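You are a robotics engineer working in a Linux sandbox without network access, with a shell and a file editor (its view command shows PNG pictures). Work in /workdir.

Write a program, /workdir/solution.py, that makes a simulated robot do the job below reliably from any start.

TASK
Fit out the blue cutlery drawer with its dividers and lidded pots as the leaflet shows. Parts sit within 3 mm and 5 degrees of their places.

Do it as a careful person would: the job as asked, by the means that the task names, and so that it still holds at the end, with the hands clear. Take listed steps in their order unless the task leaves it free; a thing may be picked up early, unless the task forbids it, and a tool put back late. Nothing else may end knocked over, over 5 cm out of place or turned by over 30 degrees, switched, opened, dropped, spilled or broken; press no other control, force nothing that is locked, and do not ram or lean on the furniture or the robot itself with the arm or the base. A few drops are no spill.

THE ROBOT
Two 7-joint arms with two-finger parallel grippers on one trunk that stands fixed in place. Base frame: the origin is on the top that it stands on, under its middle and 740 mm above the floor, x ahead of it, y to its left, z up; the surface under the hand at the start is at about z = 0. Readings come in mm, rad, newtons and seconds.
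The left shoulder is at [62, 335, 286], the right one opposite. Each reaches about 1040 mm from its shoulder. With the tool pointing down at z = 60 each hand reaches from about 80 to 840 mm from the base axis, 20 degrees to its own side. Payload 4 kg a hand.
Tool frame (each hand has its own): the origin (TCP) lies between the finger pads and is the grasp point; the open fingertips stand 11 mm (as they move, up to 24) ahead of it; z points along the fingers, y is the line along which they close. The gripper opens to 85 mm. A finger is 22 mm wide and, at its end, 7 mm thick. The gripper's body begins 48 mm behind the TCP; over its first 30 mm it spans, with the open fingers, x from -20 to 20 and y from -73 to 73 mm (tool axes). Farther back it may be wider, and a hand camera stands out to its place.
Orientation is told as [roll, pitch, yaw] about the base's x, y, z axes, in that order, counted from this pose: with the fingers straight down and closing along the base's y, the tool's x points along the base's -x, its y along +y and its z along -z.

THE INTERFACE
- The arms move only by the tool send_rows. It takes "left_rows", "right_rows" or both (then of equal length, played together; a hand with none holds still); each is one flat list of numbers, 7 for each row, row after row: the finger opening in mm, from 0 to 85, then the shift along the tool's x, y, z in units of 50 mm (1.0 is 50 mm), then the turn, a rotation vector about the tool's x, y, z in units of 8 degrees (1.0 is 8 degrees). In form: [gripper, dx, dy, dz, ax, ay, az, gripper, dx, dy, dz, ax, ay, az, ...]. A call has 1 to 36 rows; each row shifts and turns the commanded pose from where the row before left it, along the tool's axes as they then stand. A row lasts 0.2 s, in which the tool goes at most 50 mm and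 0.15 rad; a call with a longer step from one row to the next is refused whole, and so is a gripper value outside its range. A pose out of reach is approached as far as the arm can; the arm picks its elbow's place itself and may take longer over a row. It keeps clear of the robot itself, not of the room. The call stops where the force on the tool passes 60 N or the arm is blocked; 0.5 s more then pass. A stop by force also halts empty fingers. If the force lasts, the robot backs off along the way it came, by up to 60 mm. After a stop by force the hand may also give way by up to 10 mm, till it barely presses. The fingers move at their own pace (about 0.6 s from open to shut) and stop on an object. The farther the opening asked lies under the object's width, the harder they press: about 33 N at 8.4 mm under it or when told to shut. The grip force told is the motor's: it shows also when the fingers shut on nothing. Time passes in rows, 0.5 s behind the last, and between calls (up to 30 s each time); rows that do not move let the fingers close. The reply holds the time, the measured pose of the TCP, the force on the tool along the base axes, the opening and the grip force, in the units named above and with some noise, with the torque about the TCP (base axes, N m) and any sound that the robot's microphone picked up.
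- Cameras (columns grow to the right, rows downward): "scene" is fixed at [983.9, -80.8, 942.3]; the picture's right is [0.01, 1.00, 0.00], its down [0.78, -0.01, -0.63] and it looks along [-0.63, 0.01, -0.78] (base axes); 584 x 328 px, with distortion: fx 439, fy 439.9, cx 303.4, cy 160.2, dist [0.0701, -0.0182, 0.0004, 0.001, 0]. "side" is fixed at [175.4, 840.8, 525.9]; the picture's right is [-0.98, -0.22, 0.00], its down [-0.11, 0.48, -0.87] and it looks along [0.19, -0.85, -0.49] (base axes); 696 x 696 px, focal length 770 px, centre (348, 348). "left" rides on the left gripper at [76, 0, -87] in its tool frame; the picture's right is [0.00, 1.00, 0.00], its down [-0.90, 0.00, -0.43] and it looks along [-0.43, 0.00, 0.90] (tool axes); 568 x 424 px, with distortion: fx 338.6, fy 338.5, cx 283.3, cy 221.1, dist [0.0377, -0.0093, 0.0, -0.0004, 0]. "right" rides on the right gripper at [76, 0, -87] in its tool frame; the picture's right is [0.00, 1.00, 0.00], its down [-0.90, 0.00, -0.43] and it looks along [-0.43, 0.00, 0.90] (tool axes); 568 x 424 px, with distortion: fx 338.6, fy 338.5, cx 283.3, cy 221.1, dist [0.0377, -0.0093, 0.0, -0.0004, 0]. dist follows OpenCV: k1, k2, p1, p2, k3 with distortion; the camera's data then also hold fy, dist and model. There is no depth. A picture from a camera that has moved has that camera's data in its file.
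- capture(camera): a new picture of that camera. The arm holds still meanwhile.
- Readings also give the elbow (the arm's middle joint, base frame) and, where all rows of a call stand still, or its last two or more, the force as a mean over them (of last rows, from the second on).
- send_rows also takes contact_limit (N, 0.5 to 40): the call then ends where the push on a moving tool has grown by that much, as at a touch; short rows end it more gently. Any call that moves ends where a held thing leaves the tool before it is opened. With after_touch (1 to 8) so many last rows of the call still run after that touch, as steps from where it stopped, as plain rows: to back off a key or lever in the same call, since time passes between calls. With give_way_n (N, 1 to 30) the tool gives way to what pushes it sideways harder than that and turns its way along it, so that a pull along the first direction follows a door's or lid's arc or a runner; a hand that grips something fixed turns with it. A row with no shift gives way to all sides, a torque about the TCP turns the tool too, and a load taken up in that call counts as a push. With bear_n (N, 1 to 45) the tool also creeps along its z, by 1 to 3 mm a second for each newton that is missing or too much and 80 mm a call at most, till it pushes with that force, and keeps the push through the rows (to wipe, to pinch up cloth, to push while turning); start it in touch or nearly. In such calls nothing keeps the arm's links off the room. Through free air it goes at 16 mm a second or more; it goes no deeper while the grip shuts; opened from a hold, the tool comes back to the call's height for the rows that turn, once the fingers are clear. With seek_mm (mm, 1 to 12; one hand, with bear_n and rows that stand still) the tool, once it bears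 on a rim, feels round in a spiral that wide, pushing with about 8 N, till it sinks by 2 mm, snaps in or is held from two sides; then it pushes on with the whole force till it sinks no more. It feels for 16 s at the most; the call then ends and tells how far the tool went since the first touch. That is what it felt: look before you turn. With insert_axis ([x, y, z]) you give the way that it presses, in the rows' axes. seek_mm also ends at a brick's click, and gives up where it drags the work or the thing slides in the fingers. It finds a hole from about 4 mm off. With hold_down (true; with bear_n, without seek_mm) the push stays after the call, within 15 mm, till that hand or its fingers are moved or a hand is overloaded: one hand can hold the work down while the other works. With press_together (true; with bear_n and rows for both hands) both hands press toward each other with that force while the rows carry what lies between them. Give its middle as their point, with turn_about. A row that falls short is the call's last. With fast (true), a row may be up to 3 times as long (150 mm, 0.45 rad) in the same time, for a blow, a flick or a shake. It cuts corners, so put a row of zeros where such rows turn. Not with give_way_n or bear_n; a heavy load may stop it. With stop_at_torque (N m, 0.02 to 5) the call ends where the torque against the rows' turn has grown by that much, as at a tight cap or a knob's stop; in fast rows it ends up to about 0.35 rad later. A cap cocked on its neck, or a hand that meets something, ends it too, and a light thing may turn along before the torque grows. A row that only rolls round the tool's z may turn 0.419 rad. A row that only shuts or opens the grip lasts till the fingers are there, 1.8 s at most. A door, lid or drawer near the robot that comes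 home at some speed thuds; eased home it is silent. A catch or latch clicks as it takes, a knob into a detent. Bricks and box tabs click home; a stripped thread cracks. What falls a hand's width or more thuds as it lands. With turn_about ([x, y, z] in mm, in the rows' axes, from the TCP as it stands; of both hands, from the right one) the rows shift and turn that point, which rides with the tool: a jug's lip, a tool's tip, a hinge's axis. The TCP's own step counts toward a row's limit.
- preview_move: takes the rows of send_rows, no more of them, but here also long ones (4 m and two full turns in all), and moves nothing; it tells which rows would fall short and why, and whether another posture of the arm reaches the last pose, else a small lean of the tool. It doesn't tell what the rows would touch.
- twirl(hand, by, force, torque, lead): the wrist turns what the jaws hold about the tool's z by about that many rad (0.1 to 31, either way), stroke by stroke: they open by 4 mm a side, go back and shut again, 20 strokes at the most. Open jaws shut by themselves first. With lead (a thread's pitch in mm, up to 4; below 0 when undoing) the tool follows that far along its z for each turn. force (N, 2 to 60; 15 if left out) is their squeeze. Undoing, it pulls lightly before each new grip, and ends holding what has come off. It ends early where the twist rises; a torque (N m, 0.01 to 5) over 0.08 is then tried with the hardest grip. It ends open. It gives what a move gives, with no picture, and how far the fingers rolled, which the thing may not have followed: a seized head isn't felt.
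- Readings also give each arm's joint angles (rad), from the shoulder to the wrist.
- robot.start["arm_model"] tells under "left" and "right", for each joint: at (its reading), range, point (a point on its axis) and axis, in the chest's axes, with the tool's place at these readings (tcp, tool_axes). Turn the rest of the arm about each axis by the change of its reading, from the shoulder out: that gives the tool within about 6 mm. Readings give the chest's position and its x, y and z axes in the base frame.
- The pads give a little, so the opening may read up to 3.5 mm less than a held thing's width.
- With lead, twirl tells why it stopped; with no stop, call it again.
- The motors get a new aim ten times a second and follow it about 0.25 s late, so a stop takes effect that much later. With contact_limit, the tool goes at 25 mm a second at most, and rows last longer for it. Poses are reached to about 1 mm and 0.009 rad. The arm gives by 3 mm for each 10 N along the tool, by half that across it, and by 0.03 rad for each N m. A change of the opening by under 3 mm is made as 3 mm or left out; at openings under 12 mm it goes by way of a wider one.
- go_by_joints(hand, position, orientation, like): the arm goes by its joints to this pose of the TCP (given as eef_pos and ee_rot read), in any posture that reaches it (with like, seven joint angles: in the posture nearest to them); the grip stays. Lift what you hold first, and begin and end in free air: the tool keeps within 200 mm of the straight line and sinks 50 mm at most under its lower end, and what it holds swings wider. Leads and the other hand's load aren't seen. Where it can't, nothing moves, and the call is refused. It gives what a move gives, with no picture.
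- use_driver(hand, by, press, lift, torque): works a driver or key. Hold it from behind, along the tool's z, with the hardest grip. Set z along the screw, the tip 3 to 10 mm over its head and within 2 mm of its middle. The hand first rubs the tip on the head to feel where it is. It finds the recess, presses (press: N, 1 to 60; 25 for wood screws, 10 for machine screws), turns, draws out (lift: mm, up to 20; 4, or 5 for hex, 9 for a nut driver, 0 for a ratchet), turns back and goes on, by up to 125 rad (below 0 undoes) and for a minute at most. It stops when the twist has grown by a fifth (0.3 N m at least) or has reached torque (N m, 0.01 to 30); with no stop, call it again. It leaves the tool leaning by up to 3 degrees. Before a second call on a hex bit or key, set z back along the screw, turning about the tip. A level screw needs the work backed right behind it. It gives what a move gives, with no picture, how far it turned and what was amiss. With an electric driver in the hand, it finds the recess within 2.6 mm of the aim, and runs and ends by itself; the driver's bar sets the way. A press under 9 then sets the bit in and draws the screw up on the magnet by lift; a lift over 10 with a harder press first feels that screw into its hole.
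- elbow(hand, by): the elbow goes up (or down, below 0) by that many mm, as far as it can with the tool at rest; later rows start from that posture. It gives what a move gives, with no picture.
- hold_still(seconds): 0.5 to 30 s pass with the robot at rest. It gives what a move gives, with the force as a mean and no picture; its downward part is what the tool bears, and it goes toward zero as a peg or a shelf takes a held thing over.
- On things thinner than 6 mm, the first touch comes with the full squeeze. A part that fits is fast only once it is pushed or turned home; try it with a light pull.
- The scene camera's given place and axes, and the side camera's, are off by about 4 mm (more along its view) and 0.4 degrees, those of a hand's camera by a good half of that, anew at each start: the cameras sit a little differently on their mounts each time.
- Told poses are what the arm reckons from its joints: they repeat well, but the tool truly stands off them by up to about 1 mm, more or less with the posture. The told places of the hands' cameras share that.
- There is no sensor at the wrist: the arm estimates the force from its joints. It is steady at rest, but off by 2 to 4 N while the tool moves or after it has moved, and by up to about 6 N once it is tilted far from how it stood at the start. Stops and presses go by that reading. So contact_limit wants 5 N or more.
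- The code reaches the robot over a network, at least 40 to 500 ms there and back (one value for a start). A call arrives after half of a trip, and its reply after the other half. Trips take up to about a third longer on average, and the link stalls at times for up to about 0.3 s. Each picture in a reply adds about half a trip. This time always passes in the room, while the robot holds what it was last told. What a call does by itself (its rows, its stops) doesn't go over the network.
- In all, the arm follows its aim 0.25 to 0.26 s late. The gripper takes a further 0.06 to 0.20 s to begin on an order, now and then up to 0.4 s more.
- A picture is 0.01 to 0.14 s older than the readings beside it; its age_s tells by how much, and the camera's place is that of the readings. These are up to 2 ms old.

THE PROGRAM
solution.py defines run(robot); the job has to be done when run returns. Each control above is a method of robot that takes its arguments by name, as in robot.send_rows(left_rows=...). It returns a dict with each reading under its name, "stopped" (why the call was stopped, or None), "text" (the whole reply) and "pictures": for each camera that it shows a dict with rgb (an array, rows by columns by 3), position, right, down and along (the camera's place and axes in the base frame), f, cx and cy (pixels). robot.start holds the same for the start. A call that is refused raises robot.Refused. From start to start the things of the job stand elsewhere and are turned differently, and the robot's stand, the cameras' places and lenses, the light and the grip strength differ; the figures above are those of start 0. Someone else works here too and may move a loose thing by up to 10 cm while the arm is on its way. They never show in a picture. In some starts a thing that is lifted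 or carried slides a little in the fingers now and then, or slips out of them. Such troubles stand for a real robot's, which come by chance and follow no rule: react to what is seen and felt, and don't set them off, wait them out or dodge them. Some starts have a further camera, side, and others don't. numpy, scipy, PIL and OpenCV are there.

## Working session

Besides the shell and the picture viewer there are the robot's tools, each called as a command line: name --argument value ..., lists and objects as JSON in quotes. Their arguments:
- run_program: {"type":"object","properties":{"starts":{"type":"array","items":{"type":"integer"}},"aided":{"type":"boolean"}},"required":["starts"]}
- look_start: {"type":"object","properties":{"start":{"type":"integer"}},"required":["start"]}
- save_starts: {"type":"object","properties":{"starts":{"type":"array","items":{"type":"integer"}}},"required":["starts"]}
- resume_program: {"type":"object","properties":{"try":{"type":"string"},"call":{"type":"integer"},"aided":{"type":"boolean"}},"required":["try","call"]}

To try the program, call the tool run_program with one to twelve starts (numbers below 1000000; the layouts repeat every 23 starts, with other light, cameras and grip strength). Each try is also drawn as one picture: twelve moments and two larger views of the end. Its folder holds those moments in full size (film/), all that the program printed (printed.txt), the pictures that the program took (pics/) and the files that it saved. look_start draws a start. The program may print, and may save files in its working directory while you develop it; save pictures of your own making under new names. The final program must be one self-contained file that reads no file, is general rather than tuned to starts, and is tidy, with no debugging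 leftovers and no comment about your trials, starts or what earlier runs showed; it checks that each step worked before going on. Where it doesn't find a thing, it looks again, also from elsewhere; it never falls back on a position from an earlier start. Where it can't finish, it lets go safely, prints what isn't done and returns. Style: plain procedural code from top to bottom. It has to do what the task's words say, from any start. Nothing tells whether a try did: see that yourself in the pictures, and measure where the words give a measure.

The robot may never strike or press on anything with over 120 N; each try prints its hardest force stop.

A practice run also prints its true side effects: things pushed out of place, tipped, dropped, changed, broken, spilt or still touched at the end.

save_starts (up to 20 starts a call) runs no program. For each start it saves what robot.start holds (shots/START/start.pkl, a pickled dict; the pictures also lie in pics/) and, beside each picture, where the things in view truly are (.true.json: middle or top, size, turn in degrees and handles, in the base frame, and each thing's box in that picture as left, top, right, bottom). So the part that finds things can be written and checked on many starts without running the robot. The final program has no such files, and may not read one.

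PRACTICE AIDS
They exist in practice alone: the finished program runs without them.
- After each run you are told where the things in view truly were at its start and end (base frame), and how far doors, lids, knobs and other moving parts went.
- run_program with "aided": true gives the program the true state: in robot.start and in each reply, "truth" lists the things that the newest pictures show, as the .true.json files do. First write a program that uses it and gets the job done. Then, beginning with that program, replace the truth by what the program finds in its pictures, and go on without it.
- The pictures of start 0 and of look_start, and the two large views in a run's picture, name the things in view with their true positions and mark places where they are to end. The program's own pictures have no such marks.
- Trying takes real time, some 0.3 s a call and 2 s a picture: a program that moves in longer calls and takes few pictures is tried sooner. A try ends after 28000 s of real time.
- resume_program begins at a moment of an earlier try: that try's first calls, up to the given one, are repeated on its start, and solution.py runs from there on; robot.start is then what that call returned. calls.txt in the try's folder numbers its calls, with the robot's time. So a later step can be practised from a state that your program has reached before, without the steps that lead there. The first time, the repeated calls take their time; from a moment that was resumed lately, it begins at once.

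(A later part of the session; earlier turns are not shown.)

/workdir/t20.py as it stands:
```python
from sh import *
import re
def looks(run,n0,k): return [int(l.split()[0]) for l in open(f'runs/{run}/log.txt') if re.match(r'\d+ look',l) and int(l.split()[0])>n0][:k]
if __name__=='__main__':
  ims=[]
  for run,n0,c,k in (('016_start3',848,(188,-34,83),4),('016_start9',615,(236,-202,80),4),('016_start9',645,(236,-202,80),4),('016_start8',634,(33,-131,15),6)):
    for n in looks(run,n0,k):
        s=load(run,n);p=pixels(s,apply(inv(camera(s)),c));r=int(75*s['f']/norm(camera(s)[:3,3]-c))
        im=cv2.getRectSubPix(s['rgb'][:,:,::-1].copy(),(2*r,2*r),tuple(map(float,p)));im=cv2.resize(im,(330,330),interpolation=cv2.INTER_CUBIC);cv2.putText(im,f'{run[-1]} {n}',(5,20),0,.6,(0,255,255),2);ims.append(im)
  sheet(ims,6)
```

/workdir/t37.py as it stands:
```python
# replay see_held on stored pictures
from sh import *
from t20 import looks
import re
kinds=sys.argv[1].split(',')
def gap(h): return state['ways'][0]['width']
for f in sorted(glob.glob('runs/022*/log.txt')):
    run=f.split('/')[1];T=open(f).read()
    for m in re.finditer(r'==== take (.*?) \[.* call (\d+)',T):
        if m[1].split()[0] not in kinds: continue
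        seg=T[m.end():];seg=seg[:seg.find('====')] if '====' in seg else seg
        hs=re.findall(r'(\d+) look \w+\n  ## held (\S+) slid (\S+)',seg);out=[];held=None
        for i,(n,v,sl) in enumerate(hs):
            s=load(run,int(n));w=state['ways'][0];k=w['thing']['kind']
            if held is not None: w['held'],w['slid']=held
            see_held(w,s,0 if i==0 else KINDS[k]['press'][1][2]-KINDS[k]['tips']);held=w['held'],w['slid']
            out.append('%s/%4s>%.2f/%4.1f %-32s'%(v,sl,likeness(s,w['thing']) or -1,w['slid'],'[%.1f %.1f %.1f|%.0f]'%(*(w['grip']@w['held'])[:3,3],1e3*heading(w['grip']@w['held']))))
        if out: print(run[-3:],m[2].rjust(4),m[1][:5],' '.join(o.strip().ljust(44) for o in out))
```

```bash
cd /workdir; sed -i "/^def gap/d; s/s=load(run,int(n));w=state\['ways'\]\[0\];/&state['readings']={w['hand']+'_finger_gap':w['width']};/" t37.py; python t37.py lid; python t37.py pot,short
```

```text
100  427 lid 0.74/-0.0>0.85/-0.0 [-0.0 0.2 -0.1|-1]       0.66/-0.0>0.77/-0.0 [-0.6 0.3 -0.1|0]        0.67/-0.0>0.80/ 0.0 [-0.4 0.3 -0.1|3]       
100  466 lid 0.87/ 0.0>0.90/ 0.0 [-0.2 0.3 0.2|-3]        0.81/-0.0>0.93/ 0.0 [-0.2 0.3 0.2|-1]        0.82/ 0.0>0.95/-0.0 [-0.0 0.3 0.2|-2]       
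101  672 lid 0.70/-0.0>0.81/-0.0 [0.3 0.9 -0.4|10]       
101  727 lid 0.68/-0.0>0.82/ 0.0 [0.6 0.2 -0.0|-3]        0.71/ 7.1>0.79/-0.0 [0.6 -0.1 -0.0|2]        0.71/10.3>0.76/-0.0 [0.6 -0.1 -0.0|3]       
101  826 lid 0.73/-0.0>0.85/-0.0 [-0.0 0.4 -0.5|4]        0.69/ 9.0>0.89/ 9.2 [0.1 0.3 -9.7|1]         0.73/ 8.7>0.87/ 9.0 [0.4 0.4 -9.5|2]        
101  864 lid 0.73/-0.0>0.89/ 0.0 [0.3 0.6 -0.5|-3]        0.74/ 4.3>0.84/ 0.0 [0.2 0.5 -0.5|-2]        0.67/ 0.0>0.81/-0.0 [0.2 0.5 -0.5|-2]       
102  378 lid 0.77/-0.0>0.82/-0.0 [0.0 0.9 0.7|4]          0.63/ 0.0>0.78/ 0.0 [0.2 0.7 0.7|6]          0.64/-0.0>0.80/ 0.0 [0.2 0.6 0.7|6]         
102  416 lid 0.68/-0.0>0.92/-0.0 [0.8 -0.0 -0.1|3]        0.76/ 0.0>0.92/ 0.0 [0.8 -0.0 -0.1|15]       0.77/ 0.0>0.85/ 0.0 [0.8 -0.0 -0.1|21]      
103  424 lid 0.72/-0.0>0.94/ 0.0 [0.0 0.2 -0.8|1]         0.66/ 0.0>0.96/ 0.0 [0.3 0.2 -0.8|3]         0.64/ 0.0>0.81/ 0.0 [0.3 0.2 -0.8|3]        
103  460 lid 0.81/ 0.0>0.91/ 0.0 [-0.3 0.8 -0.1|5]        0.74/-0.0>0.90/-0.0 [-0.4 0.8 -0.1|8]        0.74/-0.0>0.89/-0.0 [-0.4 0.7 -0.1|6]       
104  363 lid 0.81/ 0.0>0.97/-0.0 [0.1 0.2 -0.7|3]         0.77/-0.0>0.91/-0.0 [0.3 0.3 -0.7|5]         0.71/-0.0>0.90/-0.0 [0.3 0.3 -0.7|6]        
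104  400 lid 0.72/ 0.0>0.88/ 0.0 [0.3 -0.1 0.2|4]         0.78/ 0.0>0.92/ 0.0 [0.2 0.0 0.2|7]          0.73/ 0.0>0.91/-0.0 [0.2 0.0 0.2|6]         
105  505 lid 0.71/ 0.0>0.92/-0.0 [0.1 -0.4 0.4|-4]        0.78/-0.0>0.94/-0.0 [0.1 -0.5 0.4|-8]        0.71/-0.0>0.89/-0.0 [0.2 -0.5 0.4|-9]       
105  542 lid 0.61/-0.0>0.66/ 0.0 [0.2 0.4 -0.1|-0]       
105  610 lid 0.81/ 0.0>0.84/ 0.0 [-0.5 -0.1 0.2|-2]       0.45/ 4.0>0.33/ 7.2 [-0.6 -0.9 -7.0|-42]     0.52/ 2.4>0.35/ 5.5 [-0.4 -0.6 -5.3|-111]   
105  702 lid 0.79/ 0.0>0.92/-0.0 [-0.8 -0.2 -0.6|-9]      0.77/ 0.0>0.94/ 0.0 [-0.8 -0.1 -0.6|-7]      0.67/-0.0>0.86/-0.0 [-0.8 -0.1 -0.6|-9]     
106  381 lid 0.80/-0.0>0.95/ 0.0 [-0.5 0.0 0.2|3]         0.78/ 0.0>0.94/ 0.0 [-0.4 0.1 0.2|3]         0.66/-0.0>0.85/-0.0 [-0.4 0.0 0.2|2]        
106  417 lid 0.73/-0.0>0.83/-0.0 [0.3 0.2 0.2|11]         0.73/ 0.0>0.86/-0.0 [0.3 0.1 0.2|2]          0.72/ 0.0>0.85/ 0.0 [0.2 0.1 0.2|-2]        
107  420 lid 0.70/-0.0>0.84/-0.0 [0.2 -0.0 0.4|-8]        0.76/-0.0>0.94/-0.0 [0.3 0.1 0.4|-12]        0.78/ 0.0>0.94/ 0.0 [0.3 0.1 0.4|-9]        
107  458 lid 0.72/ 0.0>0.81/ 0.0 [0.2 0.4 -0.6|1]         0.70/ 0.0>0.83/-0.0 [0.1 0.1 -0.6|4]         0.70/-0.0>0.81/ 0.0 [0.1 0.1 -0.6|-1]       
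108  374 lid 0.79/ 0.0>0.93/ 0.0 [-0.5 -0.2 0.1|-4]       0.76/-0.0>0.92/-0.0 [-0.4 0.1 0.1|0]         0.66/-0.0>0.84/-0.0 [-0.4 0.1 0.1|-0]       
108  408 lid 0.76/ 0.0>0.86/ 0.0 [-0.0 0.3 0.2|-4]        0.66/-0.0>0.84/-0.0 [-0.2 0.1 0.2|-7]        0.66/ 0.0>0.86/-0.0 [-0.2 0.1 0.2|-13]      
109  992 lid 0.76/ 0.0>0.91/-0.0 [0.5 0.1 -0.1|-0]        0.75/-0.0>0.88/ 0.0 [0.4 0.0 -0.1|-1]        0.76/-0.0>0.89/ 0.0 [0.5 0.0 -0.1|-3]       
109 1028 lid 0.85/ 0.0>0.87/-0.0 [-0.3 -0.6 -0.4|-3]      0.85/ 0.0>0.88/-0.0 [-0.1 -0.1 -0.4|-6]      0.85/ 0.0>0.90/-0.0 [-0.1 -0.2 -0.4|-5]     
110  530 lid 0.78/-0.0>0.87/-0.0 [0.2 -0.2 -0.1|-0]       0.78/ 4.7>0.92/ 4.9 [0.3 -0.5 -5.0|5]        0.73/ 4.1>0.84/ 4.2 [0.6 -0.8 -4.2|4]       
110  569 lid 0.64/-0.0>0.77/-0.0 [0.8 -0.2 -0.5|-7]       0.84/-0.0>0.93/ 0.0 [0.4 -0.2 -0.5|-7]       0.82/ 0.0>0.93/-0.0 [0.4 -0.2 -0.5|-7]      
111  488 lid 0.38/ 0.0>0.67/ 0.0 [0.1 0.4 0.2|-12]        0.68/-0.0>0.91/-0.0 [0.0 0.5 0.2|-7]         0.70/ 4.0>0.78/-0.0 [0.1 0.4 0.2|13]        
111  530 lid 0.52/-0.0>0.88/ 0.0 [0.7 0.0 -0.4|1]         0.63/11.0>0.83/ 0.0 [0.7 0.6 -0.4|-1]        0.65/ 0.0>0.75/ 0.0 [0.7 1.0 -0.4|2]        
100  227 short 0.88/ 0.0>0.88/ 0.0 [0.3 0.4 -0.6|0]         0.90/ 0.0>0.90/ 0.0 [0.3 0.4 -0.6|2]         0.91/-0.0>0.91/-0.0 [0.3 0.4 -0.6|3]        
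100  263 short 0.82/ 0.0>0.82/ 0.0 [-0.3 0.4 -0.2|-0]       0.82/ 0.0>0.82/ 0.0 [-0.3 0.3 -0.2|-0]       0.97/ 2.6>0.97/ 2.6 [-0.3 0.3 -2.8|0]       
100  354 pot 0.89/ 0.0>0.89/ 0.0 [-0.7 0.4 -0.4|-0]       0.88/ 0.0>0.88/ 0.0 [-0.5 0.2 -0.4|-0]       0.86/ 0.0>0.86/ 0.0 [-0.5 0.3 -0.4|-0]      
100  391 pot 0.81/ 0.0>0.81/ 0.0 [0.5 -0.5 -0.1|0]        0.82/ 0.0>0.82/ 0.0 [0.2 -0.7 -0.1|2]        0.82/ 0.0>0.82/ 0.0 [0.2 -0.7 -0.1|3]       
101  518 short 0.89/ 0.0>0.89/ 0.0 [-0.3 -0.3 0.3|0]        0.87/ 0.0>0.87/ 0.0 [-0.3 -0.4 0.3|-0]       0.87/ 0.0>0.87/ 0.0 [-0.3 -0.4 0.3|-1]      
101  557 short 0.81/-0.0>0.81/-0.0 [-0.0 -0.5 0.4|-0]       0.83/ 0.0>0.83/ 0.0 [-0.0 -0.4 0.4|0]        0.46/ 7.5>0.46/ 7.5 [-0.0 -0.4 -7.2|-0]     
101  597 pot 0.94/-0.0>0.94/-0.0 [-0.7 0.5 -0.4|-2]       0.88/-0.0>0.88/-0.0 [-0.5 0.3 -0.4|-3]       0.90/ 0.0>0.90/ 0.0 [-0.5 0.3 -0.4|-3]      
101  633 pot 0.90/ 0.0>0.90/ 0.0 [0.8 0.7 -0.0|0]         0.79/ 5.3>0.79/ 5.3 [0.3 0.8 -5.3|0]         0.77/ 5.2>0.77/ 5.2 [0.3 0.8 -5.3|-0]       
102  219 short 0.89/-0.0>0.89/-0.0 [-0.6 0.0 -0.2|1]        0.93/ 4.5>0.93/ 4.5 [-0.6 0.1 -4.7|2]        0.93/ 4.4>0.93/ 4.4 [-0.6 0.1 -4.6|2]       
102  263 short 0.87/ 0.0>0.87/ 0.0 [0.5 -0.0 -0.3|-0]       0.94/ 6.5>0.94/ 6.5 [0.5 0.0 -6.8|0]         0.85/ 6.2>0.85/ 6.2 [0.5 0.0 -6.5|0]        
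102  305 pot 0.89/ 0.0>0.89/ 0.0 [0.1 0.9 -0.8|1]         0.87/-0.0>0.87/-0.0 [-0.1 0.6 -0.8|3]        0.88/-0.0>0.88/-0.0 [-0.1 0.6 -0.8|4]       
102  341 pot 0.89/ 0.0>0.89/ 0.0 [0.4 0.2 0.3|4]          0.78/-0.0>0.78/-0.0 [0.6 -0.2 0.3|3]         0.76/ 0.0>0.76/ 0.0 [0.7 -0.2 0.3|3]        
103  227 short 0.98/ 0.0>0.98/ 0.0 [-0.6 -0.3 0.1|1]        0.90/-0.0>0.90/-0.0 [-0.6 -0.3 0.1|1]        0.95/ 0.0>0.95/ 0.0 [-0.6 -0.3 0.1|1]       
103  266 short 0.95/ 0.0>0.95/ 0.0 [0.5 -0.4 0.1|0]         0.94/-0.0>0.94/-0.0 [0.5 -0.3 0.1|-0]        0.97/-0.0>0.97/-0.0 [0.5 -0.3 0.1|-0]       
103  350 pot 0.92/ 0.0>0.92/ 0.0 [-0.3 -0.7 -0.3|-0]      0.91/ 0.0>0.91/ 0.0 [-0.2 -0.5 -0.3|-1]      0.92/-0.0>0.92/-0.0 [-0.2 -0.6 -0.3|-1]     
103  387 pot 0.96/-0.0>0.96/-0.0 [0.4 0.1 -0.3|5]         0.91/ 0.0>0.91/ 0.0 [0.3 -0.0 -0.3|6]        0.92/ 0.0>0.92/ 0.0 [0.2 -0.0 -0.3|6]       
104  221 short 0.89/ 0.0>0.89/ 0.0 [-0.2 0.0 -0.3|-0]       0.88/-0.0>0.88/-0.0 [-0.2 0.1 -0.3|-1]       0.90/ 0.0>0.90/ 0.0 [-0.2 0.0 -0.3|-1]      
104  258 short 0.97/-0.0>0.97/-0.0 [-0.1 0.1 0.3|0]         0.88/ 0.0>0.88/ 0.0 [-0.1 0.1 0.3|1]         0.85/ 0.0>0.85/ 0.0 [-0.1 0.1 0.3|1]        
104  293 pot 0.91/ 0.0>0.91/ 0.0 [-0.0 0.4 -0.0|5]        0.92/ 0.0>0.92/ 0.0 [0.0 0.3 -0.0|5]         0.92/ 0.0>0.92/ 0.0 [0.0 0.3 -0.0|4]        
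104  328 pot 0.94/-0.0>0.94/-0.0 [0.4 0.8 -0.5|1]         0.92/-0.0>0.92/-0.0 [0.3 0.7 -0.5|0]         0.92/ 0.0>0.92/ 0.0 [0.3 0.7 -0.5|1]        
105  303 short 0.90/-0.0>0.90/-0.0 [0.1 0.2 0.1|-1]         0.90/ 0.0>0.90/ 0.0 [0.1 0.2 0.1|-1]         0.90/ 0.0>0.90/ 0.0 [0.1 0.2 0.1|-1]        
105  342 short 0.80/-0.0>0.80/-0.0 [-0.1 0.2 0.3|-0]        0.80/ 0.0>0.80/ 0.0 [-0.1 0.2 0.3|0]         0.93/ 2.2>0.93/ 2.2 [-0.1 0.2 -2.0|1]       
105  381 pot 0.72/-0.0>0.72/-0.0 [0.8 0.6 -0.6|-1]        0.74/ 0.0>0.74/ 0.0 [0.9 0.4 -0.6|1]         0.73/-0.0>0.73/-0.0 [0.9 0.4 -0.6|2]        
105  418 pot 0.82/ 0.0>0.82/ 0.0 [0.1 0.4 -0.4|-0]        0.80/ 5.0>0.80/ 5.0 [0.2 0.5 -5.3|2]         0.79/ 5.0>0.79/ 5.0 [0.2 0.5 -5.3|3]        
106  227 short 0.78/ 0.0>0.78/ 0.0 [0.5 -0.4 -0.5|1]        0.80/ 0.0>0.80/ 0.0 [0.5 -0.4 -0.5|1]        0.82/ 0.0>0.82/ 0.0 [0.5 -0.4 -0.5|1]       
106  268 short 0.82/-0.0>0.82/-0.0 [0.0 0.3 -0.4|0]         0.80/-0.0>0.80/-0.0 [0.0 0.3 -0.4|0]         1.00/ 2.1>1.00/ 2.1 [0.0 0.2 -2.5|-0]       
106  308 pot 0.88/-0.0>0.88/-0.0 [-0.2 0.5 -0.1|-2]       0.81/ 0.0>0.81/ 0.0 [0.1 0.3 -0.1|-1]        0.82/-0.0>0.82/-0.0 [0.1 0.3 -0.1|-0]       
106  346 pot 0.87/ 0.0>0.87/ 0.0 [-0.2 0.4 0.2|0]         0.82/ 0.0>0.82/ 0.0 [-0.2 0.1 0.2|1]         0.82/-0.0>0.82/-0.0 [-0.2 0.2 0.2|0]        
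107  225 short 0.89/ 0.0>0.89/ 0.0 [0.8 0.3 -0.9|1]         0.88/ 0.0>0.88/ 0.0 [0.8 0.3 -0.9|2]         0.90/-0.0>0.90/-0.0 [0.8 0.3 -0.9|3]        
107  262 short 0.85/ 0.0>0.85/ 0.0 [0.1 0.1 -0.5|1]         0.93/ 0.0>0.93/ 0.0 [0.1 0.2 -0.5|1]         0.76/ 0.0>0.76/ 0.0 [0.1 0.2 -0.5|2]        
107  301 pot 0.94/-0.0>0.94/-0.0 [-0.7 0.5 0.3|4]         0.86/ 0.0>0.86/ 0.0 [-0.5 0.2 0.3|6]         0.87/ 0.0>0.87/ 0.0 [-0.5 0.2 0.3|7]        
107  384 pot 0.74/-0.0>0.74/-0.0 [0.3 -0.5 -0.4|3]        0.73/ 0.0>0.73/ 0.0 [0.2 -0.6 -0.4|3]        0.71/ 0.0>0.71/ 0.0 [0.2 -0.6 -0.4|2]       
108  226 short 0.82/ 0.0>0.82/ 0.0 [0.1 -0.3 -0.2|0]        0.82/ 0.0>0.82/ 0.0 [0.1 -0.2 -0.2|1]        0.93/ 2.4>0.93/ 2.4 [0.1 -0.2 -2.6|2]       
108  267 short 0.95/ 0.0>0.95/ 0.0 [0.2 0.2 0.3|0]          0.84/ 0.0>0.84/ 0.0 [0.2 0.0 0.3|0]          0.88/ 0.0>0.88/ 0.0 [0.2 -0.0 0.3|0]        
108  302 pot 0.79/-0.0>0.79/-0.0 [0.2 -0.0 0.0|-0]        0.72/ 0.0>0.72/ 0.0 [0.1 0.0 0.0|0]          0.74/-0.0>0.74/-0.0 [0.0 -0.1 0.0|-0]       
108  337 pot 0.64/ 0.0>0.64/ 0.0 [0.3 -0.4 -0.4|0]        0.67/ 0.0>0.67/ 0.0 [0.1 -0.4 -0.4|3]        0.69/-0.0>0.69/-0.0 [0.0 -0.4 -0.4|4]       
109  742 short 0.92/-0.0>0.92/-0.0 [0.1 -0.4 -0.9|0]        0.85/-0.0>0.85/-0.0 [0.1 -0.4 -0.9|0]        0.87/ 0.0>0.87/ 0.0 [0.1 -0.4 -0.9|-0]      
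109  780 short 0.80/ 0.0>0.80/ 0.0 [-0.2 0.3 0.1|-0]        0.97/ 3.8>0.97/ 3.8 [-0.1 0.3 -3.7|-0]       0.86/ 4.3>0.86/ 4.3 [-0.1 0.3 -4.2|-1]      
109  822 pot 0.80/ 0.0>0.80/ 0.0 [-0.0 0.5 0.0|1]        
109  917 pot 0.85/-0.0>0.85/-0.0 [0.1 -0.3 0.7|-3]        0.86/-0.0>0.86/-0.0 [0.2 -0.3 0.7|-4]        0.84/ 0.0>0.84/ 0.0 [0.2 -0.4 0.7|-3]       
109  953 pot 0.82/ 0.0>0.82/ 0.0 [0.4 0.7 -0.5|-1]        0.79/ 7.6>0.79/ 7.6 [0.3 1.1 -8.1|1]         0.79/ 7.6>0.79/ 7.6 [0.3 1.1 -8.0|1]        
110  229 short 0.92/ 0.0>0.92/ 0.0 [0.3 -0.3 0.4|-0]        0.92/-0.0>0.92/-0.0 [0.3 -0.2 0.4|0]         0.94/-0.0>0.94/-0.0 [0.3 -0.2 0.4|0]        
110  266 short 0.82/ 0.0>0.82/ 0.0 [-0.3 0.1 -0.2|1]        0.83/ 4.3>0.83/ 4.3 [-0.3 0.2 -4.5|-1]       0.83/ 4.9>0.83/ 4.9 [-0.3 0.2 -5.1|-1]      
110  303 pot 0.90/-0.0>0.90/-0.0 [0.2 0.5 0.1|4]         
110  403 pot 0.93/ 0.0>0.93/ 0.0 [-0.1 -0.1 -0.5|2]       0.84/-0.0>0.84/-0.0 [-0.0 -0.2 -0.5|3]       0.84/-0.0>0.84/-0.0 [-0.0 -0.2 -0.5|2]      
110  439 pot 0.60/-0.0>0.60/-0.0 [0.2 -1.1 -0.4|-1]      
110  496 pot 0.92/ 0.0>0.92/ 0.0 [0.1 0.3 -0.0|1]         0.91/ 0.0>0.91/ 0.0 [0.4 0.1 -0.0|2]         0.89/ 0.0>0.89/ 0.0 [0.4 0.1 -0.0|2]        
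111  283 short 0.90/-0.0>0.90/-0.0 [-0.4 0.4 -0.9|1]        0.94/ 0.0>0.94/ 0.0 [-0.4 0.3 -0.9|1]        0.93/ 0.0>0.93/ 0.0 [-0.4 0.3 -0.9|1]       
111  318 short 0.90/ 0.0>0.90/ 0.0 [-0.2 0.3 0.6|2]         0.69/ 6.5>0.69/ 6.5 [-0.2 0.4 -5.9|1]        0.73/ 6.4>0.73/ 6.4 [-0.2 0.4 -5.8|-0]      
111  359 pot 0.66/ 0.0>0.66/ 0.0 [1.0 0.6 0.2|2]          0.71/ 0.0>0.71/ 0.0 [1.0 0.4 0.3|2]          0.71/ 0.0>0.71/ 0.0 [1.0 0.4 0.3|2]         
111  394 pot 0.82/ 0.0>0.82/ 0.0 [-0.5 0.6 0.3|-1]       
111  448 pot 0.86/-0.0>0.86/-0.0 [-0.5 -0.6 0.4|-1]       0.88/ 4.2>0.88/ 4.2 [-0.3 -0.6 -3.8|-2]      0.90/ 4.3>0.90/ 4.3 [-0.3 -0.6 -3.9|1]      
```

```bash
cd /workdir; python t37.py cross,long
```

```text
100   78 cross 0.85/-0.0>0.85/-0.0 [-0.3 0.1 0.0|-3]        0.90/-0.0>0.90/-0.0 [-0.3 -0.2 0.0|-1]       0.90/-0.0>0.90/-0.0 [-0.3 -0.2 0.0|-0]      
100  117 long  0.92/-0.0>0.92/-0.0 [0.4 -0.1 0.3|-1]        0.83/ 0.0>0.83/ 0.0 [0.4 -0.1 0.3|-3]        0.82/ 0.0>0.82/ 0.0 [0.4 -0.0 0.3|-4]       
100  155 long  0.88/ 0.0>0.88/ 0.0 [0.5 -0.0 -0.3|-0]       0.95/ 0.0>0.95/ 0.0 [0.5 -0.0 -0.3|-4]       0.95/-0.0>0.95/-0.0 [0.5 0.0 -0.3|-5]       
100  190 long  0.96/ 0.0>0.96/ 0.0 [0.5 -0.1 -0.0|-2]       0.85/-0.0>0.85/-0.0 [0.5 -0.0 -0.0|-4]       0.85/ 0.0>0.85/ 0.0 [0.5 -0.0 -0.0|-4]      
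101   78 cross 0.91/-0.0>0.91/-0.0 [-0.2 -0.2 -0.3|-0]      0.84/ 0.0>0.84/ 0.0 [-0.2 -0.4 -0.3|-0]      0.89/ 3.3>0.89/ 3.3 [-0.3 -0.4 -3.6|-1]     
101  118 long  0.74/ 0.0>0.74/ 0.0 [-0.3 -0.3 0.2|-2]       0.85/ 0.0>0.85/ 0.0 [-0.3 -0.2 0.2|-3]       0.84/ 0.0>0.84/ 0.0 [-0.3 -0.2 0.2|-3]      
101  156 long  0.81/ 0.0>0.81/ 0.0 [0.3 -0.3 0.4|-1]       
101  279 long  0.78/ 0.0>0.78/ 0.0 [0.3 -0.2 -0.3|-3]       0.80/ 0.0>0.80/ 0.0 [0.3 -0.2 -0.3|-3]       0.82/ 0.0>0.82/ 0.0 [0.3 -0.2 -0.3|-3]      
101  316 long  0.48/ 0.0>0.48/ 0.0 [-0.1 0.7 -0.2|-2]       0.60/ 5.0>0.60/ 5.0 [-0.1 0.7 -5.1|0]        0.56/ 4.8>0.56/ 4.8 [-0.1 0.6 -5.0|1]       
101  409 long  0.88/ 0.0>0.88/ 0.0 [-0.1 -0.2 0.1|-1]       0.82/ 0.0>0.82/ 0.0 [-0.1 -0.2 0.1|-2]       0.77/ 0.0>0.77/ 0.0 [-0.1 -0.2 0.1|-3]      
101  477 long  0.75/ 0.0>0.75/ 0.0 [0.7 -0.3 -0.0|-0]       0.79/ 8.9>0.79/ 8.9 [0.7 -0.1 -8.9|-1]       0.82/ 8.4>0.82/ 8.4 [0.7 -0.1 -8.4|-0]      
102   78 cross 0.76/ 0.0>0.76/ 0.0 [-0.3 0.1 -0.7|-1]       0.79/ 0.0>0.79/ 0.0 [-0.3 0.0 -0.7|-1]       0.79/ 0.0>0.79/ 0.0 [-0.3 0.1 -0.7|-1]      
102  115 long  0.90/ 0.0>0.90/ 0.0 [0.4 0.1 -0.5|-1]        0.88/ 0.0>0.88/ 0.0 [0.4 0.2 -0.5|-2]        0.86/ 0.0>0.86/ 0.0 [0.4 0.2 -0.5|-2]       
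102  153 long  0.95/-0.0>0.95/-0.0 [-0.1 0.1 -0.1|-1]       0.88/-0.0>0.88/-0.0 [-0.1 0.2 -0.1|-2]       0.90/ 0.0>0.90/ 0.0 [-0.1 0.2 -0.1|-2]      
102  186 long  0.93/-0.0>0.93/-0.0 [-0.1 0.1 0.3|-0]        0.91/-0.0>0.91/-0.0 [-0.1 0.2 0.3|-2]        0.91/ 0.0>0.91/ 0.0 [-0.1 0.2 0.3|-3]       
103   78 cross 0.96/-0.0>0.96/-0.0 [-0.3 -0.1 0.3|-3]       0.94/-0.0>0.94/-0.0 [-0.3 -0.1 0.3|-1]       0.94/ 0.0>0.94/ 0.0 [-0.3 -0.1 0.3|-1]      
103  117 long  0.99/ 0.0>0.99/ 0.0 [-0.4 0.0 -0.7|-0]       0.81/ 0.0>0.81/ 0.0 [-0.4 0.1 -0.7|0]        0.81/ 0.0>0.81/ 0.0 [-0.4 0.1 -0.7|0]       
103  152 long  0.89/ 0.0>0.89/ 0.0 [-0.2 -0.0 0.9|-0]       0.71/-0.0>0.71/-0.0 [-0.2 0.1 0.9|-0]        0.72/-0.0>0.72/-0.0 [-0.2 0.1 0.9|0]        
103  191 long  0.90/ 0.0>0.90/ 0.0 [0.2 0.1 0.2|-0]         0.83/ 0.0>0.83/ 0.0 [0.2 0.1 0.2|-0]         0.84/-0.0>0.84/-0.0 [0.2 0.1 0.2|-0]        
104   78 cross 0.99/ 0.0>0.99/ 0.0 [-0.1 0.0 -0.6|-5]       0.95/-0.0>0.95/-0.0 [-0.1 0.0 -0.6|-3]       0.95/-0.0>0.95/-0.0 [-0.1 -0.0 -0.6|-2]     
104  114 long  0.88/-0.0>0.88/-0.0 [-0.0 -0.0 0.3|-0]       0.75/ 4.4>0.75/ 4.4 [-0.1 -0.2 -4.1|-0]      0.67/ 0.0>0.67/ 0.0 [-0.1 0.1 0.3|-1]       
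104  151 long  0.93/-0.0>0.93/-0.0 [-0.8 -0.0 -1.1|-1]      0.73/-0.0>0.73/-0.0 [-0.8 0.1 -1.1|-2]       0.74/ 0.0>0.74/ 0.0 [-0.8 0.1 -1.1|-2]      
104  188 long  0.95/ 0.0>0.95/ 0.0 [-0.5 -0.0 -0.8|0]       0.92/ 0.0>0.92/ 0.0 [-0.5 0.1 -0.8|-1]       0.92/ 0.0>0.92/ 0.0 [-0.5 0.1 -0.8|-2]      
105   78 cross 0.89/-0.0>0.89/-0.0 [-0.2 0.1 -1.0|-1]       0.94/ 0.0>0.94/ 0.0 [-0.2 -0.1 -1.0|-1]      0.94/-0.0>0.94/-0.0 [-0.2 -0.0 -1.0|-1]     
105  117 long  0.93/-0.0>0.93/-0.0 [0.9 -0.1 -0.1|-2]      
105  191 long  0.90/-0.0>0.90/-0.0 [-0.0 -0.1 0.2|-0]       0.81/ 0.0>0.81/ 0.0 [-0.0 -0.1 0.2|-1]       0.83/ 0.0>0.83/ 0.0 [-0.0 -0.1 0.2|-1]      
105  228 long  0.79/ 0.0>0.79/ 0.0 [0.1 -0.1 0.4|-1]        0.87/-0.0>0.87/-0.0 [0.1 -0.1 0.4|-2]        0.86/-0.0>0.86/-0.0 [0.1 -0.1 0.4|-2]       
105  262 long  0.92/ 0.0>0.92/ 0.0 [-0.6 -0.1 -1.0|-1]      0.85/ 0.0>0.85/ 0.0 [-0.6 -0.0 -1.0|-2]      0.89/10.9>0.89/10.9 [-0.6 0.0 -11.9|0]      
106   78 cross 0.95/-0.0>0.95/-0.0 [0.1 -0.0 0.5|-2]        0.92/ 0.0>0.92/ 0.0 [0.1 -0.3 0.5|0]         0.94/ 0.0>0.94/ 0.0 [0.1 -0.3 0.5|0]        
106  114 long  0.91/ 0.0>0.91/ 0.0 [-0.1 0.0 -0.4|1]        0.91/ 0.0>0.91/ 0.0 [-0.1 -0.0 -0.4|-2]      0.86/ 0.0>0.86/ 0.0 [-0.1 0.0 -0.4|-3]      
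106  150 long  0.96/-0.0>0.96/-0.0 [0.2 0.1 -0.3|-0]        0.95/ 0.0>0.95/ 0.0 [0.2 0.0 -0.3|-3]        0.96/ 0.0>0.96/ 0.0 [0.2 0.1 -0.3|-4]       
106  188 long  0.89/ 0.0>0.89/ 0.0 [0.5 0.0 -0.4|1]         0.90/ 0.0>0.90/ 0.0 [0.5 0.0 -0.4|-3]        0.88/-0.0>0.88/-0.0 [0.5 0.1 -0.4|-3]       
107   78 cross 0.86/-0.0>0.86/-0.0 [-0.4 0.0 0.4|-3]        0.81/ 0.0>0.81/ 0.0 [-0.4 -0.2 0.4|-0]       0.82/ 0.0>0.82/ 0.0 [-0.4 -0.2 0.4|1]       
107  117 long  0.97/-0.0>0.97/-0.0 [-0.3 -0.2 -0.6|-1]      0.78/ 0.0>0.78/ 0.0 [-0.3 -0.1 -0.6|-1]      0.76/ 0.0>0.76/ 0.0 [-0.3 -0.1 -0.6|-1]     
107  154 long  0.96/ 0.0>0.96/ 0.0 [-0.7 -0.2 0.1|-1]       0.81/-0.0>0.81/-0.0 [-0.7 -0.1 0.1|-1]       0.82/ 0.0>0.82/ 0.0 [-0.7 -0.1 0.1|-1]      
107  188 long  0.97/-0.0>0.97/-0.0 [-0.2 -0.1 -0.7|-0]      0.97/-0.0>0.97/-0.0 [-0.2 -0.0 -0.7|-2]      0.97/ 0.0>0.97/ 0.0 [-0.2 -0.0 -0.7|-2]     
108   78 cross 0.94/-0.0>0.94/-0.0 [0.2 0.5 0.0|-1]         0.87/ 0.0>0.87/ 0.0 [0.2 0.3 0.0|0]          0.88/-0.0>0.88/-0.0 [0.2 0.3 0.0|1]         
108  114 long  0.91/ 0.0>0.91/ 0.0 [-0.1 0.3 -0.1|3]        0.85/ 0.0>0.85/ 0.0 [-0.1 0.3 -0.1|2]        0.85/ 0.0>0.85/ 0.0 [-0.1 0.3 -0.1|2]       
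108  152 long  0.85/ 0.0>0.85/ 0.0 [-0.1 0.4 0.8|2]         0.88/-0.0>0.88/-0.0 [-0.1 0.3 0.8|1]         0.89/-0.0>0.89/-0.0 [-0.1 0.3 0.8|1]        
108  190 long  0.88/ 0.0>0.88/ 0.0 [-0.1 0.3 -0.1|1]        0.81/-0.0>0.81/-0.0 [-0.1 0.4 -0.1|0]        0.79/-0.0>0.79/-0.0 [-0.1 0.4 -0.1|0]       
109   78 cross 0.71/ 0.0>0.71/ 0.0 [-0.5 -0.2 0.2|-3]       0.96/ 0.0>0.96/ 0.0 [-0.5 -0.3 0.2|-2]       0.98/ 0.0>0.98/ 0.0 [-0.5 -0.3 0.2|-2]      
109  114 long  0.79/ 0.0>0.79/ 0.0 [0.4 -0.2 -0.6|-1]      
109  255 long  0.76/-0.0>0.76/-0.0 [-0.5 -0.2 0.3|-0]       0.78/-0.0>0.78/-0.0 [-0.5 -0.1 0.3|-2]       0.77/-0.0>0.77/-0.0 [-0.5 -0.1 0.3|-3]      
109  294 long  0.76/ 0.0>0.76/ 0.0 [-0.1 -0.1 -0.8|1]       0.88/-0.0>0.88/-0.0 [-0.1 -0.1 -0.8|-2]      0.88/-0.0>0.88/-0.0 [-0.1 -0.1 -0.8|-2]     
109  334 long  0.70/-0.0>0.70/-0.0 [0.8 -0.5 0.7|1]         0.95/ 9.9>0.95/ 9.9 [0.8 0.0 -9.2|1]         0.93/ 9.9>0.93/ 9.9 [0.8 0.0 -9.2|1]        
109  430 long  0.83/ 0.0>0.83/ 0.0 [0.5 -0.1 -0.7|-2]      
109  485 long  0.87/ 0.0>0.87/ 0.0 [0.1 -0.2 0.2|0]         0.80/-0.0>0.80/-0.0 [0.1 -0.1 0.2|-1]        0.86/ 4.6>0.86/ 4.6 [0.2 -0.1 -4.4|-0]      
109  556 long  0.78/ 0.0>0.78/ 0.0 [-0.4 -0.2 -0.6|-3]      0.85/ 4.8>0.85/ 4.8 [-0.4 -0.0 -5.4|-2]      0.87/ 4.4>0.87/ 4.4 [-0.4 -0.0 -5.1|-2]     
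109  649 long  0.73/-0.0>0.73/-0.0 [0.1 -0.2 -0.4|1]       
109  704 long  0.81/-0.0>0.81/-0.0 [0.2 -0.2 -0.8|-3]       0.89/ 4.1>0.89/ 4.1 [0.2 -0.1 -4.9|-2]       0.86/ 4.1>0.86/ 4.1 [0.2 -0.1 -5.0|-2]      
110   78 cross 0.91/-0.0>0.91/-0.0 [-0.9 0.1 -0.7|0]        0.89/ 0.0>0.89/ 0.0 [-0.9 -0.0 -0.7|1]       0.89/ 0.0>0.89/ 0.0 [-0.9 -0.1 -0.7|1]      
110  115 long  0.84/ 0.0>0.84/ 0.0 [-0.6 0.1 -0.2|-0]       0.75/ 7.8>0.75/ 7.8 [-0.6 -0.0 -8.0|-1]      0.71/12.8>0.71/12.8 [-0.6 -0.4 -13.0|1]     
110  155 long  0.97/-0.0>0.97/-0.0 [0.4 -0.1 0.1|0]         0.77/ 0.0>0.77/ 0.0 [0.4 -0.0 0.1|-0]        0.78/ 0.0>0.78/ 0.0 [0.4 -0.0 0.1|-0]       
110  190 long  0.86/-0.0>0.86/-0.0 [0.1 0.0 0.0|-2]         0.96/-0.0>0.96/-0.0 [0.1 0.1 0.0|-2]         0.94/-0.0>0.94/-0.0 [0.1 0.1 0.0|-2]        
111   78 cross 0.75/ 0.0>0.75/ 0.0 [-0.2 -0.1 -0.5|-3]      0.93/ 0.0>0.93/ 0.0 [-0.2 -0.2 -0.5|-3]      0.93/ 0.0>0.93/ 0.0 [-0.2 -0.3 -0.5|-3]     
111  115 long  0.77/ 0.0>0.77/ 0.0 [-0.0 -0.3 0.3|-0]      
111  168 long  0.69/-0.0>0.69/-0.0 [0.1 -0.1 -0.5|-1]       0.76/ 5.3>0.76/ 5.3 [0.1 -0.3 -5.9|-2]       0.79/ 5.2>0.79/ 5.2 [0.1 -0.3 -5.8|-2]      
111  209 long  0.77/-0.0>0.77/-0.0 [-0.0 -0.3 -0.1|-1]      0.97/-0.0>0.97/-0.0 [-0.0 -0.2 -0.1|-3]      0.97/-0.0>0.97/-0.0 [-0.0 -0.2 -0.1|-3]     
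111  245 long  0.91/ 0.0>0.91/ 0.0 [-0.1 -0.2 -0.6|-0]      0.81/-0.0>0.81/-0.0 [-0.1 -0.1 -0.6|-3]      0.81/ 0.0>0.81/ 0.0 [-0.1 -0.1 -0.6|-3]     
```

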